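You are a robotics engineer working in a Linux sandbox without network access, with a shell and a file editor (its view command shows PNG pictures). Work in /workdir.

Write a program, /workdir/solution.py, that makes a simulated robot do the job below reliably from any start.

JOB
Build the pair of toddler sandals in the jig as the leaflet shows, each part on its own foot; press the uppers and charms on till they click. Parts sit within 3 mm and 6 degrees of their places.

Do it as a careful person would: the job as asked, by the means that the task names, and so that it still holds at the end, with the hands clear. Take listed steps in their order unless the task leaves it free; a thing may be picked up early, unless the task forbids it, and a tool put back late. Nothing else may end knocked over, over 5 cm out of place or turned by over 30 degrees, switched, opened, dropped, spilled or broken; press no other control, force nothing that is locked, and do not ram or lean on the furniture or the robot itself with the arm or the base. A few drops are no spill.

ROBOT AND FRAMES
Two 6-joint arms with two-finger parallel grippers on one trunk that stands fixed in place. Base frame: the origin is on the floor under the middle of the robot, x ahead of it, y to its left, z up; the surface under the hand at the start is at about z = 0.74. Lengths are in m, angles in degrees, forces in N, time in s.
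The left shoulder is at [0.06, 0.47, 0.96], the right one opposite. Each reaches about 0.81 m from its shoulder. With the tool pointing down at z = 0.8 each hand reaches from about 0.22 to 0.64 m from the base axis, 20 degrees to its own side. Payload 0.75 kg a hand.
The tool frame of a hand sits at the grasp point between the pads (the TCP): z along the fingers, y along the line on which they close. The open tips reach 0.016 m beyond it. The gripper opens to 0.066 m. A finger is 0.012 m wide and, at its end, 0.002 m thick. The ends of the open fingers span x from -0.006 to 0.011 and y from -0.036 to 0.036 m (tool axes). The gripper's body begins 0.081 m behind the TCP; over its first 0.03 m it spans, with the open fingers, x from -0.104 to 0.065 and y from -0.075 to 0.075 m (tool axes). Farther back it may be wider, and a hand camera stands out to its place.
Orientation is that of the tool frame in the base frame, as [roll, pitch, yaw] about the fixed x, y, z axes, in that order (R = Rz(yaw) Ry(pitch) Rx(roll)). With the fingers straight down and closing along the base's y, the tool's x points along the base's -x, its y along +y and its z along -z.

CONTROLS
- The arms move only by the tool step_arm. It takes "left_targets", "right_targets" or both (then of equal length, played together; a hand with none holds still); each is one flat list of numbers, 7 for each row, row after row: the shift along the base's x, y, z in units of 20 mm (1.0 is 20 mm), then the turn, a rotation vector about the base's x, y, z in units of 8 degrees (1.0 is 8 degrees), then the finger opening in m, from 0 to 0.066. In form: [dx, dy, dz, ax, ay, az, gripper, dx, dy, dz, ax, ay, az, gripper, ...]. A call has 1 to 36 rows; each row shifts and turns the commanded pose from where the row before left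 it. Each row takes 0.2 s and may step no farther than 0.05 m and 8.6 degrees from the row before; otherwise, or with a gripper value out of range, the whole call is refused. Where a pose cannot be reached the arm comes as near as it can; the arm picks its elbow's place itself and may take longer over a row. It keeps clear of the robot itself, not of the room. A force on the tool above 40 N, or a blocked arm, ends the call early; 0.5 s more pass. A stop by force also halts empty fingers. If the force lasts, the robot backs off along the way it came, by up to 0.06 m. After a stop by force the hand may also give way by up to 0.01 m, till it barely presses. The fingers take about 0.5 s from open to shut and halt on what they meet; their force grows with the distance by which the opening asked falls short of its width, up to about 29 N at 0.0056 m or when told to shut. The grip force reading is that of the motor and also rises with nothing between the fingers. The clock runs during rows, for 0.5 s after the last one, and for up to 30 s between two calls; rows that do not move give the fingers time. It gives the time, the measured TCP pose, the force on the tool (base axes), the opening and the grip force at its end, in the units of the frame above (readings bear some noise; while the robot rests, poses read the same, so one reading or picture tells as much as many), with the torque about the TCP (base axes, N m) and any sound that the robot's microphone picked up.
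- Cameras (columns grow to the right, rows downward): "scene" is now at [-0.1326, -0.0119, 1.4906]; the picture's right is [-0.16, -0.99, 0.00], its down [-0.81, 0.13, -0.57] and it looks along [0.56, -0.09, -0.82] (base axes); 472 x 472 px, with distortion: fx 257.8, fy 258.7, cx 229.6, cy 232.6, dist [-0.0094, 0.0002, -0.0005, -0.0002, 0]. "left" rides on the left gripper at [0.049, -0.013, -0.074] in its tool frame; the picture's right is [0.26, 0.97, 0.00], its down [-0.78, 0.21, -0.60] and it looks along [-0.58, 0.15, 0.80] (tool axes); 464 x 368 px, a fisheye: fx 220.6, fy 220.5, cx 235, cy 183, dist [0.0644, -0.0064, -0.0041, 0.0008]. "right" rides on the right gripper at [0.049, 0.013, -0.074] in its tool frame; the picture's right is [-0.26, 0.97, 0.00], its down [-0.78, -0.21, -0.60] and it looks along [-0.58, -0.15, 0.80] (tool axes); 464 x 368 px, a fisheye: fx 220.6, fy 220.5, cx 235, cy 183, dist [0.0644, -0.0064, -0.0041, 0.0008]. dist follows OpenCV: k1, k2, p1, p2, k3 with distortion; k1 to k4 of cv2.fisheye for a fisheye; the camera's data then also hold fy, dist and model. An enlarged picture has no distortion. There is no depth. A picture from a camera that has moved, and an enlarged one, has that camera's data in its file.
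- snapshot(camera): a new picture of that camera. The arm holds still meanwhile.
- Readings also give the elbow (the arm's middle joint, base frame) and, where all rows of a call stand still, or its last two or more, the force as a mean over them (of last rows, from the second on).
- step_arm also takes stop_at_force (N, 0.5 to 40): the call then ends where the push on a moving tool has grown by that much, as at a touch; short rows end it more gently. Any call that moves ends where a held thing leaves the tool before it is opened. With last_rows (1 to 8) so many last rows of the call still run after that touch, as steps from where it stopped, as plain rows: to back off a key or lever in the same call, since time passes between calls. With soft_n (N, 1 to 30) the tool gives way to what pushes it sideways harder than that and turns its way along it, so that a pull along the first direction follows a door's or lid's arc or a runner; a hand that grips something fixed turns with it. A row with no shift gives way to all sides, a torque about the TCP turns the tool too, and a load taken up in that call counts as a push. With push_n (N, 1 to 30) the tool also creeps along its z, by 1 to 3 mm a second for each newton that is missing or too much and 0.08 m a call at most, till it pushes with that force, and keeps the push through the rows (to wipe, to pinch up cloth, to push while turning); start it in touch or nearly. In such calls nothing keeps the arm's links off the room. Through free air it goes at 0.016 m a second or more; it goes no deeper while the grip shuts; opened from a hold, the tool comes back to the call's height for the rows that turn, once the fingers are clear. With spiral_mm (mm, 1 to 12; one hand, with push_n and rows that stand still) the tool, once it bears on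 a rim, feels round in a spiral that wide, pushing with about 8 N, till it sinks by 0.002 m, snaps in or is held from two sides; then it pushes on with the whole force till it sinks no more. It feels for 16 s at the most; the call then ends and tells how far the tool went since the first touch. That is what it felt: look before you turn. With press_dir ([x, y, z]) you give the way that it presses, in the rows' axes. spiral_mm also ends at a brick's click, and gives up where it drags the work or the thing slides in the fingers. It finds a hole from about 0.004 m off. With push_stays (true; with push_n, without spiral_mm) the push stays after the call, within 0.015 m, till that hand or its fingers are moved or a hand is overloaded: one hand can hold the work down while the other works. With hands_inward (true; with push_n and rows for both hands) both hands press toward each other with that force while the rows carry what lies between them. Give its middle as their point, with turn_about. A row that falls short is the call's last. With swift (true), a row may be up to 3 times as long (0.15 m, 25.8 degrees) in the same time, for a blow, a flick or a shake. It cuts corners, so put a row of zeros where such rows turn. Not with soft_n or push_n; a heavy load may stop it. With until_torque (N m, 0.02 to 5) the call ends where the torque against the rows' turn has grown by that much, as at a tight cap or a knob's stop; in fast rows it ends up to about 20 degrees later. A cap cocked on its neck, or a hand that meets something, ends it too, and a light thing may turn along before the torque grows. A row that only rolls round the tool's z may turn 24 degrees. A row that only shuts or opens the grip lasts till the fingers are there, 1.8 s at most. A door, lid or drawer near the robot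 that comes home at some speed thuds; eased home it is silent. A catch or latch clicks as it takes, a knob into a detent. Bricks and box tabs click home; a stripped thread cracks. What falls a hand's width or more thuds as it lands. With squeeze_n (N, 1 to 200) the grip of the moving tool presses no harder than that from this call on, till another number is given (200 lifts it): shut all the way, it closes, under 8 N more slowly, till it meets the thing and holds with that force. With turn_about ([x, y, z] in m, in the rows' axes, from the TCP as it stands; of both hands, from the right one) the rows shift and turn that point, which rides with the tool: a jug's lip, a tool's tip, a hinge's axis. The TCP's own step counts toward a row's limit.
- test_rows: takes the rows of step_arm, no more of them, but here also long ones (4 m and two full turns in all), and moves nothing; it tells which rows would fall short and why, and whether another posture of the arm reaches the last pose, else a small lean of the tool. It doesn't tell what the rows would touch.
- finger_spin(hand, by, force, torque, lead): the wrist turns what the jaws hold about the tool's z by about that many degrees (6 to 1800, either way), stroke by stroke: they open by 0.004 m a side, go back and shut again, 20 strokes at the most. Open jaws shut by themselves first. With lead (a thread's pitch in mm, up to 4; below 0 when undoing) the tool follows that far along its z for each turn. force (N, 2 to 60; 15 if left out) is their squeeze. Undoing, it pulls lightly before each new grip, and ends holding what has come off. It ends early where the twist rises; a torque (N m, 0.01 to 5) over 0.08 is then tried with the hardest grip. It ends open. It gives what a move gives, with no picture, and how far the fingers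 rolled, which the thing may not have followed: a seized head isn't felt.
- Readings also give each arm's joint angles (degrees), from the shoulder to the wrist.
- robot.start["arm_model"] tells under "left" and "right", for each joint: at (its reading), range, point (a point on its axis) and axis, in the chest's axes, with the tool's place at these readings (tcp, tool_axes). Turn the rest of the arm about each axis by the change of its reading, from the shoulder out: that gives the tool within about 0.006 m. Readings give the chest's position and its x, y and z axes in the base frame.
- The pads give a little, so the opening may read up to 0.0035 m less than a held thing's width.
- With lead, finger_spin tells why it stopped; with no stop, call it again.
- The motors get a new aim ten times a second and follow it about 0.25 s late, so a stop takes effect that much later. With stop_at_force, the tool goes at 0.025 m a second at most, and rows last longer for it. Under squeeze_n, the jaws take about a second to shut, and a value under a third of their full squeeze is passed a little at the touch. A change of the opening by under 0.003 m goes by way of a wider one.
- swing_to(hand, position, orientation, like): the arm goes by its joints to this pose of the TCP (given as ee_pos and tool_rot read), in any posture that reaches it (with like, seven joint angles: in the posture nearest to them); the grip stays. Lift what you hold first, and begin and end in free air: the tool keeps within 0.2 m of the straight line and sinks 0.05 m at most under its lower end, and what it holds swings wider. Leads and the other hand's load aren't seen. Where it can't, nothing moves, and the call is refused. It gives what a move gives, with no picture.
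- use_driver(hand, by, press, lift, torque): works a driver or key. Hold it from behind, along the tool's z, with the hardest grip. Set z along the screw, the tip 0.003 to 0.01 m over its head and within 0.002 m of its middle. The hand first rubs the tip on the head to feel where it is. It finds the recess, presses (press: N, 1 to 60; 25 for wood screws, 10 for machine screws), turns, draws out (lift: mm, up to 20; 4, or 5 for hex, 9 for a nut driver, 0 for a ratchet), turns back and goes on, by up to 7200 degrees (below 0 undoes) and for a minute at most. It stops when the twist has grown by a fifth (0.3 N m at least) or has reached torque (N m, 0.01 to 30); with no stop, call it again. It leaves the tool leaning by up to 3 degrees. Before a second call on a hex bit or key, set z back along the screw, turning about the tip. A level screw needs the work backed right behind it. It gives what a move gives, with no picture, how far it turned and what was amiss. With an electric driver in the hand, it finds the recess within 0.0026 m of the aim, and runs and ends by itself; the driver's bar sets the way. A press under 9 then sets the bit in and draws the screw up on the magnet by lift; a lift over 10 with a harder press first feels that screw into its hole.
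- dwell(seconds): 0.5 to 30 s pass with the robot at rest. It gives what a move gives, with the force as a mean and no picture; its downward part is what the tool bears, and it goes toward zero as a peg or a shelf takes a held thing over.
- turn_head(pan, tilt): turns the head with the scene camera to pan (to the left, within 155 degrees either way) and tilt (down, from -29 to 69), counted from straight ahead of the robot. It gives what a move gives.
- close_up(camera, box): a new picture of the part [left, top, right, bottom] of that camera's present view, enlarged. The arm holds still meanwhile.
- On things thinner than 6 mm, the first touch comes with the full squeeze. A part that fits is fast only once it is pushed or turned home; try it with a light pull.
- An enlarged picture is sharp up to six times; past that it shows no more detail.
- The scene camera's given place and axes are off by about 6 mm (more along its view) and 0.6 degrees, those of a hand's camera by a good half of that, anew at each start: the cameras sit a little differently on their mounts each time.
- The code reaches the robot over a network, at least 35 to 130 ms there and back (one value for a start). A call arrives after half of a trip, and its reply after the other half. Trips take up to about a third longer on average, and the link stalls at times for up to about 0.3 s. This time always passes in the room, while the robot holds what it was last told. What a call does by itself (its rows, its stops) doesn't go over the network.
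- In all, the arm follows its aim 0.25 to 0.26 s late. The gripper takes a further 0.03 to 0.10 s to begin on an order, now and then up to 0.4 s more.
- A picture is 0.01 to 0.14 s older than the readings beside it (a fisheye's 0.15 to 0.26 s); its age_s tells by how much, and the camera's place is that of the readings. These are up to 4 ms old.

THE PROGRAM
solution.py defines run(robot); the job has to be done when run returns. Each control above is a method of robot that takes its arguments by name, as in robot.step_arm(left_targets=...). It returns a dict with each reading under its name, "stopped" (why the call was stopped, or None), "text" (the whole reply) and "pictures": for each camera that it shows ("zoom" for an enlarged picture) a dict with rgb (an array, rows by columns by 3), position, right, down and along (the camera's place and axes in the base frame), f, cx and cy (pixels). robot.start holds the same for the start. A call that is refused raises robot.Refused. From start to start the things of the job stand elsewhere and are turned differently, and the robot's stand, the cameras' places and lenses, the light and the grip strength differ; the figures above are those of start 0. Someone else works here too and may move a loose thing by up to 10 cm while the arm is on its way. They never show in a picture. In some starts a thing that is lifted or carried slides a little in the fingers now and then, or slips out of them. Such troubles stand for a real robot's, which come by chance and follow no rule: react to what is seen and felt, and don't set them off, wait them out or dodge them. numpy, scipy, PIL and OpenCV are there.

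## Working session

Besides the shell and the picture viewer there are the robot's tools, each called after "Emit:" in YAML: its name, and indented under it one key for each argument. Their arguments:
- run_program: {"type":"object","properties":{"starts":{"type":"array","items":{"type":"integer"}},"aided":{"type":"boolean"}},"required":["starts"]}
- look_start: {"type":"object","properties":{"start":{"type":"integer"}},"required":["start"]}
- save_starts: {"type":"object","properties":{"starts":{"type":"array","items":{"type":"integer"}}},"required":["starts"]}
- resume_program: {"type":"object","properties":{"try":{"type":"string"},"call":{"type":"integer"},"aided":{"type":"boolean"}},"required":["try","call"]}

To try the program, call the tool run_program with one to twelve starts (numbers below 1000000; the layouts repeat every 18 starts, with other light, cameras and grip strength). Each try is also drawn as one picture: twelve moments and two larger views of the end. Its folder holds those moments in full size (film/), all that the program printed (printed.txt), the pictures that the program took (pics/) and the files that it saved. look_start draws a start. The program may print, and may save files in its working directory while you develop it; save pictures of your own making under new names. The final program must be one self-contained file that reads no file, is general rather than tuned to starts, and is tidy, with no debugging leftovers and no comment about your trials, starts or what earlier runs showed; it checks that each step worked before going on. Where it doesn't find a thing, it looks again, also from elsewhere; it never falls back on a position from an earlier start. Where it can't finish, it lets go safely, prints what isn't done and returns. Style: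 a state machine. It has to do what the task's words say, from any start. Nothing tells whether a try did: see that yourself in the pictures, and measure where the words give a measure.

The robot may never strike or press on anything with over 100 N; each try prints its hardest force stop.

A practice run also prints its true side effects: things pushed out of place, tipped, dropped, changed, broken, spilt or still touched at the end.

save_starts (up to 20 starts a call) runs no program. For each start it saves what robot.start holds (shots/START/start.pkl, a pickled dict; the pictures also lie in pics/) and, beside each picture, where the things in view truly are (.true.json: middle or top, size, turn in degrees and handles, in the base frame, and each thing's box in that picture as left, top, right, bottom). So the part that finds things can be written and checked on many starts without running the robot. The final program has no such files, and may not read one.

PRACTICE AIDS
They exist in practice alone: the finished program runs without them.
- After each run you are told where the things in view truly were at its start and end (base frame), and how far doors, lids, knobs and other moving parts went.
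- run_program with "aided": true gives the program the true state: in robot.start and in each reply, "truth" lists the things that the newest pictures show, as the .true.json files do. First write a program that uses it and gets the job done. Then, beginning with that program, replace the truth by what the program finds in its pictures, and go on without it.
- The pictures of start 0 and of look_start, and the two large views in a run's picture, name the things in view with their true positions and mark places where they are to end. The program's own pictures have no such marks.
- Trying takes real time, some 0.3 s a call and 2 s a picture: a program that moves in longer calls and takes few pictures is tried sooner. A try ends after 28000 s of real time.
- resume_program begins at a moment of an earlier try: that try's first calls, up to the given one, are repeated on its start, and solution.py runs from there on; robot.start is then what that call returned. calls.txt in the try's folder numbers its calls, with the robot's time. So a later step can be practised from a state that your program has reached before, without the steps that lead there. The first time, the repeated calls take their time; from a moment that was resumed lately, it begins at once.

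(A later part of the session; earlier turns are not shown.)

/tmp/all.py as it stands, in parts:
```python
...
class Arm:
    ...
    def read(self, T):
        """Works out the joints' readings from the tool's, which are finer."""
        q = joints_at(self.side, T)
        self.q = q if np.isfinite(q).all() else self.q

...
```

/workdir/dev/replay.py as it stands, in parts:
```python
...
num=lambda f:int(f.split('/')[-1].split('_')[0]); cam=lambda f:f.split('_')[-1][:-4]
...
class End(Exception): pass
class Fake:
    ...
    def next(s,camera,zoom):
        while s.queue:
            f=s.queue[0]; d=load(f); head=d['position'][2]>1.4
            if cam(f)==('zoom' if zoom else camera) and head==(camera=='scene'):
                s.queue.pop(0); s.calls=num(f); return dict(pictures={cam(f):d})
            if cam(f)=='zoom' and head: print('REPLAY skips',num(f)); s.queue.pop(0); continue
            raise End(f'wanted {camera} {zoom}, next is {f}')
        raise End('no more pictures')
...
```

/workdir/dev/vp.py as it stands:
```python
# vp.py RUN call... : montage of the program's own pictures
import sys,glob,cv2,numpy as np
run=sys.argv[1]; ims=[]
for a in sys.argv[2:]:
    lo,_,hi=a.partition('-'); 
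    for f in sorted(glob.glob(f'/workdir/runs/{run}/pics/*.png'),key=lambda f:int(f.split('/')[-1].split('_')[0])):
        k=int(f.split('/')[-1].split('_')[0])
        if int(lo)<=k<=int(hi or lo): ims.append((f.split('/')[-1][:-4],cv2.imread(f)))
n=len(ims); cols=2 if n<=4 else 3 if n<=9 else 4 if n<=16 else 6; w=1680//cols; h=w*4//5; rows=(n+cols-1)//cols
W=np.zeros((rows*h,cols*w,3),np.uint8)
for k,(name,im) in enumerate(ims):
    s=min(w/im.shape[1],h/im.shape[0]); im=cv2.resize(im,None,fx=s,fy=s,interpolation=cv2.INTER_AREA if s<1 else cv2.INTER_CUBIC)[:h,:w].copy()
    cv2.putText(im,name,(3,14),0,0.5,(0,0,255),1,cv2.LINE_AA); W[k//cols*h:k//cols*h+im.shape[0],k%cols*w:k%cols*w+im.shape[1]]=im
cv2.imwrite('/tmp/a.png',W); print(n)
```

```bash
cd /workdir && python3 - <<'E'
s=open('dev/replay.py').read()
s=s.replace("s.queue.pop(0); s.calls=num(f); return dict(pictures={cam(f):d})","s.queue.pop(0); s.calls=num(f); s.last=dict(pictures={cam(f):d}); return s.last")
s=s.replace("            raise End(f'wanted","            if camera=='scene' and zoom: return s.last\n            raise End(f'wanted")
open('dev/replay.py','w').write(s)
E
SKIP="146" python3 dev/replay.py 033_start111 508 523 728 842 867 912 935 960 > /tmp/r111.txt 2>&1; grep -v "REPLAY skips\|refresh\|settle\|probed\|lowered\|press 6\|at grasp\|gripped" /tmp/r111.txt | cut -c1-250 | sed -n '/^\[304/,$p'
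```

```text
[304 0s 33r] look#27 right blur 1.9 d [-0.07 -0.05  0.27  0.    0.1   0.05] Ljig:0.64/25 Lheel:0.68/34 Rheel:0.64/11 Rfoot:0.76/25 Lheel:0.00/94 Lclov:0.67/24 Lstar:0.70/23
      focus 0.93/321 moved [ 0.11 -0.16  0.   -0.    0.   -0.03] 
stopped: replayed slip
[316 0s 34r] SEARCH missing []
      stack Louts[ 0.  -0.9  0.  -0.  -0.  -0.2] Routs[ 0.6 -0.5 -0.  -0.   0.   0.2] Lmids[ 0.4 -1.5  0.  -0.  -0.  -0.1]
[316 0s 35r] CHOOSE right midsole [('right', 22, 0.4, [0.29, -0.21], 48), ('right', 22, 0.4, [0.51, -0.11], 48)]
[319 0s 35r] look#28 right blur 1.7 d [-0.3   0.27 -0.25  0.02 -0.06 -0.  ] Ljig:0.63/101 Lheel:0.90/29 Rheel:0.79/19 Rfoot:0.76/78 Lheel:0.96/47 Lclov:0.81/21 Lstar:0.63/19
      focus 1.00/257 moved [-0.57  0.42  0.   -0.    0.    0.19] 
[321 0s 35r] look#29 right blur 1.6 d [-0.01 -0.12  0.15 -0.01  0.09  0.02] Ljig:0.86/28 Lheel:0.64/33 Rheel:0.50/12 Rfoot:0.79/24 Lclov:0.70/23 Lstar:0.62/24
      focus 0.96/320 moved [ 0.25 -0.22  0.   -0.   -0.   -0.05] 
[327 0s 36r] look#30 right blur 2.6 d [ 0.07 -0.45  0.07  0.08 -0.   -0.02] Ljig:0.78/146 Louts:0.91/55 Lmids:1.00/126 Lheel:0.72/18 Rheel:0.63/19 Rfoot:0.85/123 Lclov:0.89/18
      held 0.87/328 moved [ 0.16  0.08  0.93  0.22 -0.1  -0.07] 
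[330 0s 38r] look#31 right blur 1.4 d [ 0.56 -0.31  0.01 -0.13 -0.04 -0.03] Ljig:0.76/433 Louts:0.78/168 Lmids:1.00/354 Lheel:0.48/29 Rheel:0.50/28 Rfoot:0.73/192 Lclov:0.64/50 Lstar:0.47/17
      held 0.73/733 moved [ 0.05 -0.05  0.15 -0.08 -0.13 -0.01] 
[345 0s 40r] look#32 right blur 1.1 d [-0.13 -0.16 -0.44  0.06  0.03 -0.  ] Ljig:0.65/500 Louts:0.65/111 Routs:0.97/95 Lmids:0.94/181 Lheel:0.70/20 Rheel:0.74/19 Rfoot:0.89/120 Lclov:0.74/19
      focus 0.98/733 moved [-0.09 -0.48  1.15 -0.25  0.1   0.51] 
[345 0s 40r] INSPECT right midsole placed [-0.09 -0.48  1.15 -0.25  0.1   0.51] 0.98 False 0
      stack Louts[-0.3 -0.5  0.   0.  -0.   0. ] Routs[ 0.3 -0.4 -0.  -0.   0.   0.4] Lmids[ 0.4 -1.3  0.   0.   0.  -0.1] Rmids[ 0.5 -1.  -0.  -0.   0.   0.7]
[345 0s 40r] CHOOSE left ball cushion [('right', 34, 1.0, [0.35, 0.05], 28), ('right', 34, 1.5, [0.54, 0.01], 28)]
[349 0s 41r] examine left ball cushion {'left ball cushion': (np.float64(1.28), False, 0)} [-0.14  0.43  0.   -0.    0.   -2.8 ]
      trace 0.3461204718810056 0.8579973
[349 0s 41r] look#33 right blur 3.2 d [0.09 1.34 0.48 0.21 0.12 0.23] Ljig:0.91/139 Routs:0.71/31 Rmids:1.00/11 Rball:0.76/33 Rheel:0.92/24 Rtoe :0.92/13 Rheel:0.91/106 Lclov:0.81/21
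      focus 0.98/195 moved [0.16 0.01 0.   0.   0.   1.01] 
      trace 0.343727899997209 0.80989987
[352 0s 42r] look#34 right blur 1.6 d [ 0.18 -0.6   0.34  0.04  0.    0.11] Ljig:0.51/67 Rball:0.63/30 Rheel:0.67/24 Rheel:0.83/117 Lclov:0.68/25
      focus 0.98/205 moved [ 0.85 -0.12  0.    0.   -0.    0.3 ] 
      trace 0.4114071929464314 0.50203615
[363 0s 44r] look#35 right blur 2.6 d [ 0.97 -0.98  1.48  0.16 -0.52 -0.08] Ljig:0.83/271 Louts:0.80/30 Lmids:0.92/303 Rmids:0.82/11
      held 0.73/183 moved [ 0.23 -0.32  0.01 -0.   -0.01  1.78] 
      trace 0.3762182498119053 0.516823
[366 0s 46r] look#36 right blur 1.5 d [-0.41  0.02 -0.64 -0.07  0.35  0.02] Ljig:0.77/239 Louts:0.86/106 Routs:0.84/19 Lmids:0.71/348 Rmids:1.00/32 Rheel:1.00/11
      held 0.67/181 moved [-0.19  0.33  0.01  0.   -0.    1.15] 
[366 0s 46r] wiggled [-0. -0. -1.] [0 0 0] False
      trace 0.3308910170497832 0.55712956
[373 0s 48r] look#37 right blur 0.9 d [ 0.3  -0.01  0.02  0.08 -0.01 -0.05] Ljig:0.76/208 Louts:0.82/92 Routs:0.88/17 Lmids:0.54/338 Rmids:1.00/22 Rheel:1.00/11
      held 0.77/159 moved [-0.18  0.32  0.01 -0.    0.    2.48] 
[373 0s 48r] SQUARE -3.3699486040156432 [ 0.93 -0.43  0.67]
[373 0s 48r] squared 4.3752621444722e-08 [-0. -0.  0.] [0 0 0]
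[379 0s 50r] look#38 right blur 1.3 d [-0.5  -0.23  1.47 -0.12 -0.34 -0.06] Ljig:0.81/237 Louts:0.96/67 Lmids:0.94/502 Rmids:1.00/20 Rheel:0.74/19
      focus 0.21/188 moved [-0.51  0.05  0.31  0.08  0.94  0.15] 
[379 0s 50r] INSPECT left ball cushion placed [0. 0. 0. 0. 0. 0.] 0.21 False 0
      trace 0.09625409099018342 0.68525875
      trace 0.09030531599095103 0.69817376
      trace 0.09500504846286553 0.67970574
[379 0s 50r] overlap 1.0 0.0 [0. 0. 0.] yaw 0.2 0.69 0.8674386572166288 
      stack Louts[ 0.9 -1.2  0.   0.   0.  -1. ] Routs[-0.2 -0.3 -0.  -0.  -0.   0.6] Lmids[ 1.6 -1.7  0.   0.   0.  -0.6] Rmids[-0.2 -0.4 -0.  -0.  -0.   0.9]
[379 0s 50r] CHOOSE right ball cushion [('right', 22, 2.1, [0.3, 0.12], 29), ('right', 22, 1.4, [0.54, -0.11], 29)]
[382 0s 50r] examine right ball cushion {'right ball cushion': (np.float64(1.16), False, 0)} [-0.56 -0.86  0.    0.   -0.   -1.17]
      trace 0.3595796543589953 0.90119153
[382 0s 50r] look#39 right blur 2.5 d [-0.17  0.56  0.25 -0.05 -0.06 -0.03] Ljig:0.88/56 Louts:0.96/23 Lmids:1.00/12 Rtoe :0.95/19 Rheel:0.81/123
      focus 0.96/197 moved [-0.11 -0.06  0.   -0.   -0.    0.08] 
      trace 0.2652224738077249 0.7327908
[385 0s 51r] look#40 right blur 1.8 d [-0.77  0.21  0.45 -0.15  0.01 -0.06] Ljig:0.29/17 Rheel:0.82/128
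      focus 0.82/205 moved [-0.44 -0.11  0.   -0.    0.   -0.36] 
      trace 0.15701657090818819 0.594816
[399 0s 52r] look#41 right blur 2.7 d [ 1.1   0.45  0.73  0.17 -0.06 -0.01] Ljig:0.83/326 Louts:0.92/64 Routs:0.98/60 Lmids:0.99/155 Rmids:0.92/301 Lball:0.72/25 Rfoot:0.97/80 Lclov:0.75/20
      held 0.92/182 moved [ 1.26 -0.52 -0.    0.01  0.01  9.86] 
[399 0s 53r] REPLAN [('right', 22, 0.0, [0.31, 0.12], 29), ('right', 22, 0.4, [0.36, -0.21], 29), ('right', 28, 0.4, [0.36, -0.21], 27), ('right', 28, 0.4, [0.54, -0.11], 27)]
      trace 0.1675670694008118 0.5397575
[402 0s 53r] look#42 right blur 2.7 d [ 0.03  0.76 -0.13 -0.07 -0.12 -0.06] Ljig:0.69/191 Louts:0.92/38 Routs:0.90/60 Lmids:0.98/61 Rmids:1.00/132 Rfoot:1.00/29 Lheel:0.92/13
      held 0.91/182 moved [-0.31  0.06 -0.01  0.01  0.   -0.01] 
[402 0s 53r] set down [ 0.  0. -0.] [0 0 0]
      trace 0.33702673377123576 0.9290084
[409 0s 54r] look#43 right blur 1.5 d [-0.17  0.03  0.18  0.05  0.01  0.02] Ljig:0.70/184 Louts:0.93/45 Routs:0.92/64 Lmids:1.00/63 Rmids:0.99/133 Lheel:0.55/11 Rfoot:1.00/29 Lheel:0.95/19
      focus 0.98/196 moved [-0.62 -0.34  0.    0.    0.   -0.91] 
[409 0s 54r] INSPECT right ball cushion loose [-0.62 -0.34  0.    0.    0.   -0.91] 0.98 False 0
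      stack Louts[ 0.5 -1.   0.  -0.   0.  -0.8] Routs[ 0.2 -0.2 -0.  -0.  -0.   0.4] Lmids[ 1.7 -2.2  0.   0.   0.  -0.7] Rmids[ 1.1 -1.5 -0.  -0.   0.   0.8]
[409 0s 54r] CHOOSE right ball cushion [('right', 22, 0.4, [0.35, -0.21], 27), ('right', 22, 0.4, [0.54, -0.11], 27)]
      trace 0.32812565692569196 0.8601055
[412 0s 55r] look#44 right blur 2.7 d [-0.35  0.04 -0.38 -0.05  0.11 -0.03] Ljig:0.83/112 Louts:0.88/17 Lmids:1.00/37 Rheel:0.78/18 Rfoot:0.88/116 Lheel:0.92/65 Lclov:0.90/21
      focus 0.98/196 moved [ 0.3   0.91  0.    0.   -0.    0.24] 
      trace 0.3778276423455207 0.87723535
[415 0s 56r] look#45 right blur 1.7 d [-0.25 -0.18  0.01 -0.11  0.03 -0.04] Ljig:0.71/72 Rfoot:0.89/101 Lheel:0.62/26 Lclov:0.74/23
      focus 1.00/207 moved [ 0.19  0.02  0.    0.   -0.   -0.54] 
      trace 0.5220512305502625 0.5665346
[425 0s 58r] look#46 right blur 2.5 d [ 0.   -0.48  0.54  0.15 -0.1  -0.05] Ljig:0.74/276 Louts:0.85/34 Routs:0.94/52 Lmids:1.00/76 Rmids:0.90/445 Lball:0.73/22 Rfoot:0.91/115 Lclov:0.67/18
      held 0.87/178 moved [ 0.09  0.77  0.02  0.01 -0.01 -1.04] 
      trace 0.48359697797445145 0.6043237
[429 0s 60r] look#47 right blur 1.3 d [ 0.03 -0.34 -0.25 -0.06  0.14 -0.03] Ljig:0.70/281 Louts:0.77/44 Routs:0.95/84 Lmids:1.00/98 Rmids:0.67/415 Lball:0.92/26 Rfoot:0.78/123 Lclov:0.57/21
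      held 0.85/179 moved [-0.01  0.06  0.02  0.01 -0.   -0.77] 
[429 0s 60r] wiggled [-0. -0. -1.] [0 0 0] False
      trace 0.49219283464927654 0.62547404
[439 0s 62r] look#48 right blur 0.9 d [ 0.22  0.13 -0.01 -0.01 -0.02 -0.04] Ljig:0.71/266 Louts:0.67/51 Routs:0.76/82 Lmids:1.00/97 Rmids:0.48/441 Lball:0.93/27 Rfoot:0.69/88 Lclov:0.50/18
      held 0.78/143 moved [-0.01  0.17  0.02  0.01 -0.    0.06] 
[439 0s 62r] SQUARE -1.1575541252841786 [ 0.09 -0.66 -0.02]
[443 0s 63r] look#49 right blur 1.2 d [-0.52  0.44 -0.47  0.05  0.07  0.14] Ljig:0.70/271 Louts:0.85/33 Routs:0.13/98 Lmids:1.00/73 Rmids:0.26/426 Lball:0.95/22 Rfoot:0.88/102 Lclov:0.71/17
      focus 0.93/134 moved [ 4.79 -1.54  3.07 -0.36 -1.33  0.9 ] 
[443 0s 63r] INSPECT right ball cushion placed [ 4.79 -1.54  3.07 -0.36 -1.33  0.9 ] 0.93 False 0
      trace -0.14399632051202232 0.1166632
      trace 0.32502982916046685 0.10185215
      trace 0.1424584354814398 0.089370094
[443 0s 63r] overlap 0.83 0.4 [0.27 0.96 0.  ] yaw -30.0 0.12 0.2948013088473752 
[446 0s 64r] look#50 right blur 2.1 d [ 0.48  0.05 -0.17  0.05  0.08 -0.03] Ljig:0.81/212 Louts:0.83/52 Routs:0.12/16 Lmids:0.99/118 Rmids:0.38/149 Lball:0.77/22 Rball:0.23/26 Rfoot:0.93/123 Lclov:0.57/14
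[446 0s 64r] stroke [0 0 0] [-0. -0. -0.]
[446 0s 64r] stroked [0 0 0] [-0. -0. -0.] 0.0 0.0
[456 0s 65r] look#51 right blur 2.6 d [-1.87 -0.76  0.48 -0.21  0.6   0.49] Ljig:0.77/262 Louts:0.73/26 Routs:0.08/109 Lmids:0.98/149 Rmids:0.62/498 Lball:0.74/23 Rfoot:0.98/126
      focus 0.98/195 moved [ 2.83 -1.1   1.62  1.67 -0.89 -1.99] 
[456 0s 65r] INSPECT right ball cushion placed [ 2.83 -1.1   1.62  1.67 -0.89 -1.99] 0.98 False 0
      trace 0.29411814097574995 0.7362248
      trace 0.29645914460193595 0.73974144
      trace 0.29267252435922325 0.7363288
[456 0s 65r] overlap 1.0 0.0 [0. 0. 0.] yaw -0.8 0.74 0.2769135743438486 
      stack Louts[ 0.9 -1.4  0.  -0.   0.  -0.7] Routs[ 0.8 -1.  -0.   0.   0.  -0. ] Lmids[ 2.4 -1.9  0.   0.   0.  -1.1] Rmids[-1.1 -0.2  0.   0.   0.   1.3]
[456 0s 65r] CHOOSE left heel cushion [('right', 28, 0.7, [0.3, -0.1], 25), ('right', 28, 0.7, [0.46, 0.0], 25)]
[460 0s 66r] examine left heel cushion {'left heel cushion': (np.float64(1.29), False, 0)} [-0.46  0.65  0.   -0.    0.    0.47]
      trace 0.23169690044811916 0.9227339
[460 0s 66r] look#52 right blur 2.7 d [-0.74  0.19 -0.13 -0.33  0.04 -0.18] Ljig:0.67/146 Louts:0.82/22 Lmids:1.00/38 Rmids:0.17/12 Lclov:1.00/27
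      focus 1.00/172 moved [ 0.16 -0.25  0.   -0.    0.    0.8 ] 
      trace 0.2988359699832728 0.90056413
[463 0s 66r] look#53 right blur 1.9 d [ 0.13  0.43 -0.05  0.25  0.    0.1 ] Ljig:0.54/109 Rfoot:0.86/28 Lclov:0.91/32
      focus 1.00/180 moved [-0.37 -0.06  0.   -0.   -0.    0.14] 
      trace 0.30280762897082725 0.5693963
[473 0s 69r] look#54 right blur 2.6 d [ 0.84 -0.22  0.17 -0.14 -0.07  0.06] Ljig:0.87/377 Louts:0.90/61 Lmids:0.93/357 Rmids:0.75/24 Lball:0.78/27 Rheel:0.70/83
      held 0.90/158 moved [ 0.47 -0.02  0.    0.    0.   -0.09] 
      trace 0.20812860381545129 0.66133225
[476 0s 70r] look#55 right blur 1.4 d [ 0.03  0.18  0.33  0.08 -0.11 -0.08] Ljig:0.77/289 Louts:0.89/96 Routs:0.00/20 Lmids:0.73/504 Rmids:0.36/36 Lball:0.92/36 Rheel:0.62/101
      held 0.89/159 moved [-0.04 -0.09  0.01  0.    0.    1.59] 
[476 0s 71r] wiggled [-0. -0. -1.] [0 0 0] False
      trace 0.18103969395588734 0.6109676
[486 0s 72r] look#56 right blur 0.9 d [-0.01 -0.28  0.13  0.13 -0.07 -0.01] Ljig:0.75/227 Louts:0.84/108 Routs:0.00/17 Lmids:0.76/567 Rmids:0.14/44 Lball:1.00/38 Rheel:0.62/100
      held 0.87/158 moved [-0.01 -0.08  0.01  0.    0.   -0.98] 
[486 0s 72r] SQUARE 1.1553503897381943 [-1.03 -0.39  0.48]
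[490 0s 74r] look#57 right blur 1.3 d [-0.33 -0.26  0.83 -0.28 -0.07 -0.14] Ljig:0.78/306 Louts:0.97/79 Routs:0.17/18 Lmids:0.94/659 Rmids:0.62/40 Lball:0.93/27 Rheel:0.64/86 Lclov:0.85/20
      focus 0.97/173 moved [ 0.61 -0.65  0.95 -1.15  0.75 -1.32] 
[490 0s 74r] INSPECT left heel cushion placed [ 0.61 -0.65  0.95 -1.15  0.75 -1.32] 0.97 False 0
      trace 0.0535344383174084 0.72108954
      trace 0.004790652026905837 0.8085989
      trace 0.02355404104097372 0.3452491
[490 0s 74r] overlap 1.0 0.0 [0. 0. 0.] yaw -2.6 0.81 0.94313293519215 
      stack Louts[ 0.7 -1.1  0.  -0.   0.  -0.3] Routs[ 0.8 -1.  -0.   0.   0.  -0. ] Lmids[ 1.4 -1.6  0.   0.   0.  -0.3] Rmids[-0.8 -0.3  0.   0.   0.   1.5]
[490 0s 74r] CHOOSE right heel cushion [('right', 22, 0.7, [0.34, -0.01], 25), ('right', 22, 0.7, [0.46, -0.11], 25)]
[493 0s 75r] examine right heel cushion {'right heel cushion': (np.float64(1.28), False, 0)} [ 0.28  0.11  0.    0.    0.   -4.75]
      trace 0.17362528894343193 0.88346636
[493 0s 76r] look#58 right blur 2.6 d [-0.18  0.25  1.05  0.04  0.12  0.26] Ljig:0.74/152 Routs:0.33/43 Rmids:0.53/79 Rheel:0.97/70 Lclov:0.96/23 Lstar:0.86/28
      focus 0.99/173 moved [-0.03 -0.18  0.    0.    0.    1.47] 
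      trace 0.14663725776540457 0.88129026
[496 0s 76r] look#59 right blur 1.6 d [ 0.64 -0.1   0.58  0.04  0.3  -0.04] Ljig:0.48/155 Routs:0.23/26 Rmids:0.42/38 Rheel:1.00/19 Lclov:0.93/29 Lstar:0.82/39
      focus 0.99/181 moved [ 0.74  0.39  0.    0.    0.   -0.34] 
      trace 0.2578593641125532 0.5970639
[505 0s 78r] look#60 right blur 2.1 d [ 0.38 -0.34 -1.23 -0.31 -0.39 -0.03] Ljig:0.76/556 Louts:0.97/66 Routs:0.06/53 Lmids:0.98/150 Rmids:0.72/206 Lball:0.96/25 Rfoot:0.97/92 Lclov:0.83/24
      held 0.93/155 moved [ 0.11  0.01  0.    0.   -0.   -0.65] 
      trace 0.19148742736087274 0.6417071
[508 0s 80r] look#61 right blur 1.3 d [-0.18  0.16  0.46  0.01 -0.02  0.07] Ljig:0.65/427 Louts:0.90/61 Routs:0.12/67 Lmids:1.00/60 Rmids:0.64/321 Lball:0.77/13 Rfoot:0.80/103 Lclov:0.66/29
      held 0.94/156 moved [-0.01 -0.03  0.01  0.    0.01 -1.  ] 
[508 0s 80r] BACK OFF 1
      trace 0.25291590125372065 0.6001349
[520 0s 82r] look#62 right blur 1.2 d [ 0.25 -0.14 -0.29  0.04 -0.06 -0.04] Ljig:0.78/566 Louts:0.95/73 Routs:0.05/43 Lmids:0.99/160 Rmids:0.82/230 Lball:0.96/24 Lheel:0.67/12 Rfoot:0.96/92 Lclov:0.77/22
      held 0.96/152 moved [ 0.02  0.15  0.    0.   -0.01  0.78] 
      trace 0.17091499954689818 0.64472216
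[523 0s 84r] look#63 right blur 1.2 d [-0.03  0.32  0.1   0.09  0.02  0.03] Ljig:0.69/420 Louts:0.90/60 Routs:0.09/88 Lmids:1.00/64 Rmids:0.61/344 Lball:0.79/14 Rfoot:0.83/102 Lclov:0.60/30
      held 0.94/159 moved [-0.08  0.01  0.    0.    0.01 -0.83] 
[523 0s 84r] BACK OFF 2
[523 0s 84r] REPLAN [('right', 22, 0.0, [0.34, -0.01], 24), ('right', 22, 0.4, [0.46, -0.45], 24), ('right', 28, 0.7, [0.46, -0.45], 25), ('right', 28, 0.7, [0.46, -0.11], 25)]
      trace 0.2828610364277394 0.6494207
[536 0s 84r] look#64 right blur 2.8 d [ 0.3   0.25 -0.66  0.14  0.16  0.01] Ltoe :0.96/54 Lheel:0.60/100 Rstra:0.85/153 Rhear:0.83/117
      held 0.94/159 moved [-0.02 -0.08 -0.    0.01  0.01  1.45] 
[536 0s 84r] set down [-0.  0. -0.] [0 0 0]
      trace 0.29917372021965594 0.7827445
[542 0s 85r] look#65 right blur 1.8 d [ 0.12  0.3  -0.04  0.11 -0.05 -0.02] Ltoe :0.94/49 Lheel:0.56/99 Rstra:0.82/100 Rhear:0.80/96
      focus 0.99/173 moved [ 0.23  1.15 -0.   -0.   -0.   -0.02] 
[542 0s 85r] INSPECT right heel cushion loose [ 0.23  1.15 -0.   -0.   -0.   -0.02] 0.99 False 0
      stack Louts[ 0.5 -0.8  0.  -0.   0.  -0.6] Routs[ 0.8 -1.  -0.   0.   0.  -0. ] Lmids[ 1.8 -1.7  0.   0.   0.  -0.5] Rmids[-2.  -1.3  0.  -0.   0.   4.1]
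< truncated lines 163-206 >
...5 Lstar:0.00/11
      held 0.92/549 moved [ 0.24 -0.08 -0.18 -0.26 -0.17 -0.08] 
[622 0s 102r] look#78 left blur 1.2 d [-0.03  0.03 -0.54  0.05 -0.06  0.04] Ljig:0.67/495 Louts:0.62/60 Routs:0.31/83 Rmids:0.45/174 Rball:0.65/20 Rfoot:0.65/85 Lclov:0.83/18
      focus 0.97/516 moved [-1.83 -0.44  0.71  0.52 -0.16 -0.01] 
[622 0s 102r] INSPECT left footbed placed [-1.83 -0.44  0.71  0.52 -0.16 -0.01] 0.97 False 0
      stack Louts[ 0.7 -1.8  0.   0.   0.  -0.7] Routs[ 0.8 -1.  -0.   0.   0.  -0. ] Lmids[ 2.1 -2.2  0.   0.   0.  -0.4] Rmids[ 0.1  2.6  0.  -0.   0.   5. ] Lfoot[ 0.3 -2.6  0.   0.   0.  -0.4]
[622 0s 102r] CHOOSE right footbed [('right', 22, 0.5, [0.53, -0.24], 48), ('right', 22, 0.4, [0.51, -0.11], 48)]
[625 0s 103r] look#79 right blur 2.5 d [-0.14  3.34 -0.11  0.17  0.03 -0.12] Ljig:0.57/136 Louts:0.70/30 Routs:0.13/54 Rmids:0.52/97 Rball:0.45/22 Lfoot:0.74/35
      focus 0.99/199 moved [ 3.55  0.11 -0.   -0.   -0.    1.08] 
[627 0s 103r] look#80 right blur 1.7 d [ 0.05 -0.28 -0.18 -0.02 -0.11  0.04] Ljig:0.45/104 Routs:0.08/60 Rmids:0.61/83 Rball:0.38/24
      focus 1.00/233 moved [-0.34  0.22  0.    0.   -0.   -0.09] 
[635 0s 104r] look#81 right blur 2.3 d [-0.7  -0.97  0.48  0.28  0.12  0.15] Ljig:0.83/121 Louts:0.77/44 Lfoot:0.99/104 Lclov:0.78/18
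      held 0.98/234 moved [ 0.05  0.59  0.21  0.18 -0.29  0.46] 
[638 0s 107r] look#82 right blur 1.6 d [-0.11 -0.48 -0.53 -0.15  0.11  0.19] Ljig:0.80/412 Louts:0.65/129 Lmids:0.02/47 Lfoot:0.85/287 Lclov:0.63/46
      held 0.91/552 moved [-0.02 -0.1  -0.14 -0.34  0.26  0.03] 
[657 0s 109r] look#83 right blur 1.3 d [ 0.75  0.13 -0.12 -0.15  0.04 -0.32] Ljig:0.80/479 Louts:0.59/116 Routs:0.00/87 Lmids:0.03/69 Lfoot:0.80/183 Lclov:0.79/19
      focus 0.93/578 moved [-0.89 -0.96  4.24  0.73  3.32  0.98] 
[657 0s 109r] INSPECT right footbed placed [-0.89 -0.96  4.24  0.73  3.32  0.98] 0.93 False 0
[657 0s 109r] stroke [0 0 0] [ 0. -0. -0.]
[657 0s 109r] stroked [0 0 0] [ 0. -0. -0.] 0.0 0.0
[669 0s 112r] look#84 right blur 2.5 d [ 0.26  0.98  0.1   0.24 -0.03  0.15] Ljig:0.75/514 Louts:0.61/70 Routs:0.00/65 Lmids:0.03/32 Lfoot:0.86/118 Lclov:0.68/19
      focus 0.90/526 moved [-0.97 -0.99  3.78  0.13  2.68  0.31] 
[669 0s 112r] INSPECT right footbed placed [-0.97 -0.99  3.78  0.13  2.68  0.31] 0.9 False 0
      stack Louts[ 0.8 -0.8  0.   0.   0.  -0.4] Routs[ 0.8 -1.  -0.   0.   0.  -0. ] Lmids[ 2.1 -2.2  0.   0.   0.  -0.4] Rmids[-0.   2.3  0.  -0.   0.   5.2] Lfoot[ 0.4 -1.4  0.   0.   0.  -0.4]
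[669 0s 112r] CHOOSE right footbed [('right', 22, 0.4, [0.51, -0.11], 48), ('right', 22, 0.4, [0.51, -0.11], 48)]
[671 0s 113r] look#85 right blur 2.5 d [-0.04 -0.22 -0.38  0.1   0.05  0.03] Ljig:0.89/219 Louts:0.83/41 Routs:0.00/26 Lfoot:0.97/99 Lclov:0.72/18
      focus 0.95/196 moved [-0.2  -0.52  0.65  0.21  1.72  0.23] 
[673 0s 113r] look#86 right blur 1.6 d [-0.2   0.01 -0.01  0.01 -0.02  0.08] Ljig:0.80/208 Louts:0.74/57 Routs:0.00/28 Lfoot:0.99/121 Lclov:0.71/21
      focus 0.95/228 moved [ 0.27 -0.2  -0.08  0.76  0.86 -0.35] 
[680 0s 114r] look#87 right blur 1.6 d [-0.05  0.14  0.11  0.08 -0.01  0.04] Ljig:0.88/123 Louts:0.80/45 Lfoot:0.98/108 Lclov:0.76/17
      held 0.97/235 moved [ 0.18  1.25  2.79  0.27  3.4  -0.31] 
[683 0s 117r] look#88 right blur 1.5 d [ 0.53  0.05 -0.15 -0.12 -0.08  0.06] Ljig:0.86/408 Louts:0.67/140 Lmids:0.06/72 Lfoot:0.85/279 Lclov:0.60/50
      held 0.90/544 moved [ 0.   -0.08 -0.17 -0.24  0.65  0.02] 
[701 0s 119r] look#89 right blur 1.2 d [ 0.36 -0.08 -0.25 -0.07  0.06 -0.19] Ljig:0.83/511 Louts:0.73/117 Routs:0.00/81 Lmids:0.00/91 Lfoot:0.77/184 Lclov:0.80/20
      focus 0.93/589 moved [-1.36 -0.9   4.54  0.58  3.35  1.12] 
[701 0s 119r] INSPECT right footbed placed [-1.36 -0.9   4.54  0.58  3.35  1.12] 0.93 False 0
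[701 0s 119r] stroke [0 0 0] [-0. -0. -0.]
[701 0s 119r] stroked [0 0 0] [-0. -0. -0.] 0.0 0.0
[712 0s 121r] look#90 right blur 2.5 d [ 0.3   1.06 -0.2   0.32 -0.06  0.19] Ljig:0.78/511 Louts:0.70/69 Routs:0.01/72 Lmids:0.03/36 Lfoot:0.86/113 Lclov:0.80/20
      focus 0.89/521 moved [-1.23 -1.43  3.86  0.13  2.06  0.77] 
[712 0s 121r] INSPECT right footbed placed [-1.23 -1.43  3.86  0.13  2.06  0.77] 0.89 False 0
      stack Louts[ 0.8 -0.6  0.   0.   0.  -0.4] Routs[ 0.8 -1.  -0.   0.   0.  -0. ] Lmids[ 2.1 -2.2  0.   0.   0.  -0.4] Rmids[-0.   2.3  0.  -0.   0.   5.2] Lfoot[ 0.4 -1.3  0.   0.   0.  -0.6]
[712 0s 122r] CHOOSE right footbed [('right', 22, 0.4, [0.51, -0.11], 48), ('right', 22, 0.4, [0.51, -0.11], 48)]
[714 0s 122r] look#91 right blur 2.5 d [-0.01 -0.15 -0.52  0.1  -0.01  0.08] Ljig:0.89/219 Louts:0.74/39 Routs:0.00/25 Lfoot:0.96/98 Lclov:0.75/20
      focus 0.97/196 moved [-0.01 -0.54  0.35  0.36  1.95  0.15] 
[716 0s 123r] look#92 right blur 1.7 d [-0.19  0.18  0.16  0.06 -0.03  0.11] Ljig:0.84/213 Louts:0.80/59 Routs:0.00/27 Lfoot:0.99/123 Lclov:0.73/22
      focus 0.94/226 moved [ 0.4  -0.2   0.41  0.79  0.96 -0.49] 
[725 0s 124r] look#93 right blur 1.6 d [ 0.11  0.1   0.12  0.09 -0.01 -0.  ] Ljig:0.85/126 Louts:0.75/44 Lfoot:0.98/101 Lclov:0.72/18
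      held 0.97/234 moved [ 0.15 -0.36 -1.73 -0.68  1.55 -0.26] 
[728 0s 126r] look#94 right blur 1.5 d [ 0.4  -0.11 -0.16 -0.21 -0.02  0.  ] Ljig:0.86/436 Louts:0.62/123 Lmids:0.03/71 Lfoot:0.81/272 Lclov:0.58/45
      held 0.88/556 moved [ 0.   -0.08 -0.2  -0.19  0.47  0.03] 
[728 0s 126r] BACK OFF 1
[751 0s 127r] look#95 right blur 1.2 d [ 0.05  0.02  0.08  0.09 -0.05 -0.01] Ljig:0.85/134 Louts:0.82/45 Lmids:0.00/17 Lfoot:0.98/108 Lclov:0.81/21
      held 0.98/232 moved [-0.33  0.22  1.49  2.53  0.31  0.43] 
[755 0s 130r] look#96 right blur 1.2 d [ 0.09  0.04 -0.25 -0.1  -0.02  0.02] Ljig:0.84/413 Louts:0.57/133 Lmids:0.00/72 Lfoot:0.79/274 Lclov:0.57/44
      held 0.90/553 moved [ 0.03 -0.12 -0.06 -0.25  0.18 -0.  ] 
[773 0s 132r] look#97 right blur 1.2 d [ 0.77 -0.15  0.04  0.04  0.04 -0.21] Ljig:0.81/491 Louts:0.62/121 Routs:0.00/66 Lmids:0.02/84 Lfoot:0.72/179 Lclov:0.68/19
      focus 0.94/590 moved [-0.85 -1.02  4.39  0.41  3.26  0.74] 
[773 0s 132r] INSPECT right footbed placed [-0.85 -1.02  4.39  0.41  3.26  0.74] 0.94 False 0
[773 0s 132r] stroke [0 0 0] [-0. -0. -0.]
[773 0s 132r] stroked [0 0 0] [-0. -0. -0.] 0.0 0.0
[784 0s 134r] look#98 right blur 2.5 d [ 0.59  1.22  0.18  0.32 -0.08  0.22] Ljig:0.81/509 Louts:0.73/63 Routs:0.12/57 Lmids:0.58/24 Lfoot:0.88/115 Lclov:0.67/18
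      focus 0.89/523 moved [-1.1  -1.57  3.97  0.05  2.32  0.11] 
[784 0s 134r] INSPECT right footbed placed [-1.1  -1.57  3.97  0.05  2.32  0.11] 0.89 False 0
      stack Louts[ 0.8 -0.5  0.   0.   0.  -0.4] Routs[ 0.8 -1.  -0.   0.   0.  -0. ] Lmids[ 2.  -2.2  0.   0.   0.  -0.4] Rmids[-0.   2.3  0.  -0.   0.   5.2] Lfoot[ 0.4 -1.1  0.1  0.   0.  -0.6] Rfoot[-1.   0.7  0.  -0.   0.   5.4]
[784 0s 135r] CHOOSE left toe cap [('right', 36, 5.8, [0.34, -0.43], 61), ('right', 36, 4.8, [0.56, 0.0], 61)]
[787 0s 136r] examine left toe cap {'left toe cap': (np.float64(1.23), False, 0), 'right toe cap': (np.float64(0.86), False, 0)} [-0.45 -0.78 -0.    0.   -0.   -0.15]
[787 0s 136r] look#99 right blur 2.6 d [-0.39  0.28  0.2  -0.11 -0.04  0.11] Lheel:0.87/68 Rstra:0.86/124
      focus 1.00/138 moved [ 0.01 -0.1   0.    0.    0.   -0.07] 
[789 0s 136r] look#100 right blur 2.1 d [-0.   -0.29  0.26  0.06 -0.01  0.01] Lheel:0.87/23 Rstra:0.83/160 Rhear:0.95/22
      focus 0.99/179 moved [-0.07 -0.03  0.    0.    0.   -0.05] 
[796 0s 137r] look#101 right blur 2.5 d [-0.13 -0.51 -0.02  0.04 -0.05 -0.03] Ljig:0.92/170 Louts:0.42/12 Lfoot:0.96/110 Rfoot:0.91/34 Rheel:0.63/62
      held 0.95/206 moved [-0.86 -1.02 -0.02 -0.49  1.34  0.79] 
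[799 0s 139r] look#102 right blur 1.5 d [ 0.15 -0.55  0.28 -0.08 -0.03 -0.14] Ljig:0.95/361 Louts:0.76/33 Lmids:0.00/80 Lfoot:0.92/223 Rfoot:0.48/67 Rheel:0.37/27
      held 0.87/469 moved [-0.01  0.1   0.11  0.44  0.11 -0.13] 
[799 0s 139r] press 5 [-0.  -0.   0.8] [0 0 0] 0.060654803156583705 True 1
[809 0s 142r] look#103 right blur 1.1 d [-0.05 -0.3  -0.56 -0.01  0.02 -0.02] Ljig:0.92/415 Louts:0.73/26 Lmids:0.04/73 Lfoot:0.94/198 Rfoot:0.94/35 Rheel:0.54/63
      focus 0.93/483 moved [ 1.26  0.61  1.54 -0.03 -0.16  0.16] 
[809 0s 142r] INSPECT left toe cap placed [ 1.26  0.61  1.54 -0.03 -0.16  0.16] 0.93 True 1
      stack Louts[ 0.8 -1.   0.   0.   0.  -0.5] Routs[ 0.8 -1.  -0.   0.   0.  -0. ] Lmids[ 1.9 -2.2  0.   0.   0.  -0.4] Rmids[-0.   2.3  0.  -0.   0.   5.2] Lfoot[ 0.4 -1.7  0.1  0.   0.  -0.9] Rfoot[-0.4  1.4  0.  -0.   0.   5. ]
[809 0s 143r] CHOOSE right toe cap [('left', 22, 1.7, [0.37, 0.23], 61), ('left', 22, 1.7, [0.35, -0.02], 61), ('right', 22, 2.2, [0.35, -0.02], 61), ('right', 22, 2.5, [0.56, -0.1], 61)]
[812 0s 144r] examine right toe cap {'right toe cap': (np.float64(1.22), False, 0)} [ 0.09  0.17  0.   -0.    0.    0.01]
[812 0s 144r] look#104 left blur 3.5 d [-0.34 -0.33 -1.02 -0.13  0.15 -0.17] Rheel:0.47/19 Rflow:0.86/22
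      focus 0.94/135 moved [ 0.13  0.15  0.    0.   -0.    0.09] 
[814 0s 144r] look#105 left blur 2.6 d [ 0.11  0.14  0.22 -0.07  0.02 -0.07] Rheel:0.66/29 Lstra:0.76/17 Rflow:0.54/26
      focus 0.98/187 moved [-0.19  0.21  0.   -0.   -0.   -0.03] 
[820 0s 145r] look#106 left blur 2.9 d [ 0.41 -0.35 -0.49 -0.2  -0.12 -0.09] Ljig:0.65/182 Routs:0.32/50 Rfoot:0.68/91 Rheel:0.83/78 Lclov:0.81/26 Lstar:0.78/27
      held 0.94/209 moved [ 0.2   1.46  0.32 -0.29 -0.17 -0.02] 
[820 0s 145r] set down [-0.  0. -0.] [0 0 0]
[827 0s 146r] look#107 left blur 1.7 d [ 0.47 -0.04  0.56 -0.03 -0.08 -0.08] Ljig:0.68/323 Routs:0.33/51 Rfoot:0.67/85 Rheel:0.78/77 Lclov:0.89/57 Lstar:0.67/61
      focus 0.90/524 moved [-1.1   0.09  0.    0.    0.   -0.05] 
[827 0s 146r] INSPECT right toe cap loose [-1.1   0.09  0.    0.    0.   -0.05] 0.9 False 1
      stack Louts[ 0.8 -1.   0.   0.   0.  -0.5] Routs[ 0.8 -1.  -0.   0.   0.  -0. ] Lmids[ 1.9 -2.2  0.   0.   0.  -0.4] Rmids[-0.   2.3  0.  -0.   0.   5.2] Lfoot[ 0.4 -1.8  0.1  0.   0.  -0.9] Rfoot[ 0.6  1.8  0.  -0.   0.   5.1]
[827 0s 146r] CHOOSE right toe cap [('right', 22, 2.2, [0.35, -0.02], 61), ('right', 22, 2.5, [0.56, -0.1], 61)]
[830 0s 147r] look#108 right blur 2.5 d [-0.03  0.17  0.41  0.25 -0.05  0.08] Ljig:0.65/142 Louts:0.93/14 Routs:0.42/31 Lfoot:0.90/49 Rfoot:0.76/38 Lclov:0.96/25 Lstar:0.69/26
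      focus 0.98/113 moved [ 0.29  0.25 -0.    0.    0.   -0.36] 
[832 0s 147r] look#109 right blur 1.7 d [ 0.18  0.03 -0.15 -0.04 -0.09  0.04] Ljig:0.74/134 Louts:1.00/19 Routs:0.00/14 Lfoot:0.94/34 Lclov:0.85/33 Lstar:0.65/17
      focus 0.95/177 moved [ 0.17  0.03 -0.    0.   -0.    0.01] 
[839 0s 148r] look#110 right blur 2.5 d [ 0.59  0.51  0.44  0.42 -0.19  0.01] Ljig:0.89/236 Louts:0.58/24 Routs:0.00/14 Lfoot:1.00/28 Rfoot:0.60/102 Ltoe :0.90/59
      held 0.90/208 moved [ 0.17  1.6   0.59 -0.89  0.82 -0.22] 
[842 0s 152r] look#111 right blur 1.5 d [ 0.38 -0.57  0.48 -0.14 -0.13 -0.04] Ljig:0.84/468 Louts:0.25/48 Routs:0.00/52 Lfoot:0.64/53 Rfoot:0.60/277 Ltoe :0.97/238 Lclov:0.53/17
      held 0.75/433 moved [-0.1   0.01  0.36  0.23  0.41 -0.18] 
[842 0s 152r] BACK OFF 1
[864 0s 152r] look#112 right blur 1.2 d [-0.19 -0.01  0.03  0.02 -0.09 -0.02] Ljig:0.87/234 Louts:0.47/15 Routs:0.00/19 Lfoot:1.00/26 Rfoot:0.83/102 Ltoe :0.93/70
      held 0.89/206 moved [-0.1  -0.12 -0.34 -0.51  0.09  0.04] 
[867 0s 156r] look#113 right blur 1.3 d [ 0.25 -0.13 -0.14 -0.11 -0.06 -0.01] Ljig:0.82/476 Louts:0.27/45 Routs:0.00/46 Lfoot:0.67/49 Rfoot:0.75/283 Ltoe :0.94/247 Lclov:0.59/17
      held 0.81/434 moved [ 0.01  0.23  0.17  0.7   0.13 -0.13] 
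[867 0s 156r] BACK OFF 2
[867 0s 157r] REPLAN [('right', 23, 0.0, [0.35, -0.02], 61), ('right', 23, 1.5, [0.35, -0.31], 61), ('right', 42, 5.6, [0.35, -0.31], 61), ('right', 42, 4.4, [0.56, -0.1], 61)]
[890 0s 158r] look#114 right blur 2.5 d [ 0.71  0.13  0.26 -0.24  0.07  0.15] Ljig:0.25/36 Lheel:0.87/111
      held 0.95/194 moved [ 0.31  0.35 -0.06  0.84 -0.83  0.01] 
[890 0s 158r] set down [-0.  0. -0.] [0 0 0]
[897 0s 159r] look#115 right blur 2.1 d [ 0.42 -0.16 -0.19  0.06 -0.31  0.27] Ljig:0.30/30 Lheel:0.73/369
      focus 0.90/423 moved [ 2.39 -0.14  0.    0.    0.   -0.26] 
[897 0s 159r] INSPECT right toe cap loose [ 2.39 -0.14  0.    0.    0.   -0.26] 0.9 False 1
      stack Louts[ 0.7 -0.9  0.   0.   0.  -0.6] Routs[ 0.6 -1.1 -0.   0.   0.   0. ] Lmids[ 1.9 -2.2  0.   0.   0.  -0.4] Rmids[-0.   2.3  0.  -0.   0.   5.2] Lfoot[ 1.2 -1.1  0.1  0.   0.  -1. ] Rfoot[-0.4 -2.2  0.  -0.   0.   5.2]
[897 0s 159r] CHOOSE right toe cap [('right', 42, 5.6, [0.35, -0.31], 61), ('right', 42, 4.4, [0.56, -0.1], 61)]
[899 0s 159r] look#116 right blur 2.3 d [-0.03  0.09  0.06 -0.05 -0.01 -0.05] Lheel:0.84/106 Rstra:0.53/15 Rhear:0.94/16
      focus 0.99/147 moved [0.15 0.13 0.   0.   0.   0.3 ] 
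[901 0s 159r] look#117 right blur 2.0 d [-0.03 -0.11  0.15 -0.01  0.05 -0.02] Lheel:0.87/129 Rhear:1.00/12
      focus 0.98/182 moved [ 0.17  0.01  0.    0.   -0.   -0.03] 
[909 0s 160r] look#118 right blur 2.5 d [-0.72  0.25 -0.84  0.13  0.1   0.2 ] Ljig:0.89/209 Routs:0.19/16 Rfoot:0.30/135 Ltoe :0.89/45
      held 0.93/223 moved [ 0.52 -0.76 -0.54  0.2   0.72  0.86] 
[912 0s 163r] look#119 right blur 1.6 d [ 0.67 -1.07  0.19 -0.14  0.15 -0.26] Ljig:0.82/324 Louts:0.42/19 Routs:0.36/33 Lfoot:0.80/30 Rfoot:0.13/247 Ltoe :0.96/160
      held 0.87/509 moved [-0.03  0.15  0.05  0.65  0.1  -0.01] 
[912 0s 163r] BACK OFF 1
[932 0s 164r] look#120 right blur 1.4 d [-0.43  0.18 -0.6   0.07 -0.05  0.02] Ljig:0.87/217 Routs:0.00/19 Rfoot:0.26/133 Ltoe :0.90/49
      held 0.95/219 moved [ 0.13 -0.04 -0.15  0.29 -0.37 -0.1 ] 
[935 0s 168r] look#121 right blur 1.4 d [ 0.29 -0.26  0.13  0.    0.11 -0.06] Ljig:0.81/326 Louts:0.61/18 Routs:0.14/28 Lfoot:0.85/33 Rfoot:0.19/259 Ltoe :0.96/170
      held 0.92/500 moved [-0.01  0.1   0.18  0.3   0.04 -0.  ] 
[935 0s 168r] BACK OFF 2
[935 0s 168r] REPLAN [('right', 40, 0.0, [0.35, -0.31], 61), ('right', 40, 9.5, [0.56, -0.1], 61)]
[957 0s 169r] look#122 right blur 1.3 d [-0.13  0.2  -0.4   0.    0.05  0.03] Ljig:0.90/220 Routs:0.00/16 Rfoot:0.23/130 Ltoe :0.91/55
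      held 0.94/221 moved [ 0.07 -0.18 -0.16  0.06 -0.22 -0.1 ] 
[960 0s 172r] look#123 right blur 1.4 d [ 0.06 -0.02 -0.23  0.03  0.07 -0.04] Ljig:0.81/320 Louts:0.44/18 Routs:0.17/29 Lmids:0.05/19 Lfoot:0.61/33 Rfoot:0.28/251 Ltoe :0.94/173
      held 0.91/500 moved [-0.01  0.04 -0.02  0.45  0.22 -0.  ] 
[960 0s 172r] BACK OFF 1
[981 0s 173r] look#124 right blur 1.4 d [-0.2  -0.14 -0.29 -0.    0.11  0.06] Ljig:0.91/213 Routs:0.06/17 Rfoot:0.26/130 Ltoe :0.90/52
      held 0.96/223 moved [ 0.12 -0.04 -0.04 -0.07 -0.58 -0.17] 
[985 0s 177r] look#125 right blur 1.4 d [ 0.24 -0.   -0.15  0.05  0.05 -0.07] Ljig:0.82/320 Louts:0.19/16 Routs:0.17/29 Lmids:0.04/23 Lfoot:0.54/35 Rfoot:0.30/256 Ltoe :0.94/158
      held 0.90/498 moved [-0.06  0.   -0.01  0.35  0.39  0.04] 
[985 0s 177r] press 5 [ 0.  -0.   0.8] [0 0 0] 0.06073074964002439 True 2
END wanted right True, next is /workdir/runs/033_start111/pics/1009_right.png
```

```bash
cd /workdir && python3 dev/vp.py 033_start111 424 428 438 442 455 504 656 783 839
```

```text
9
```

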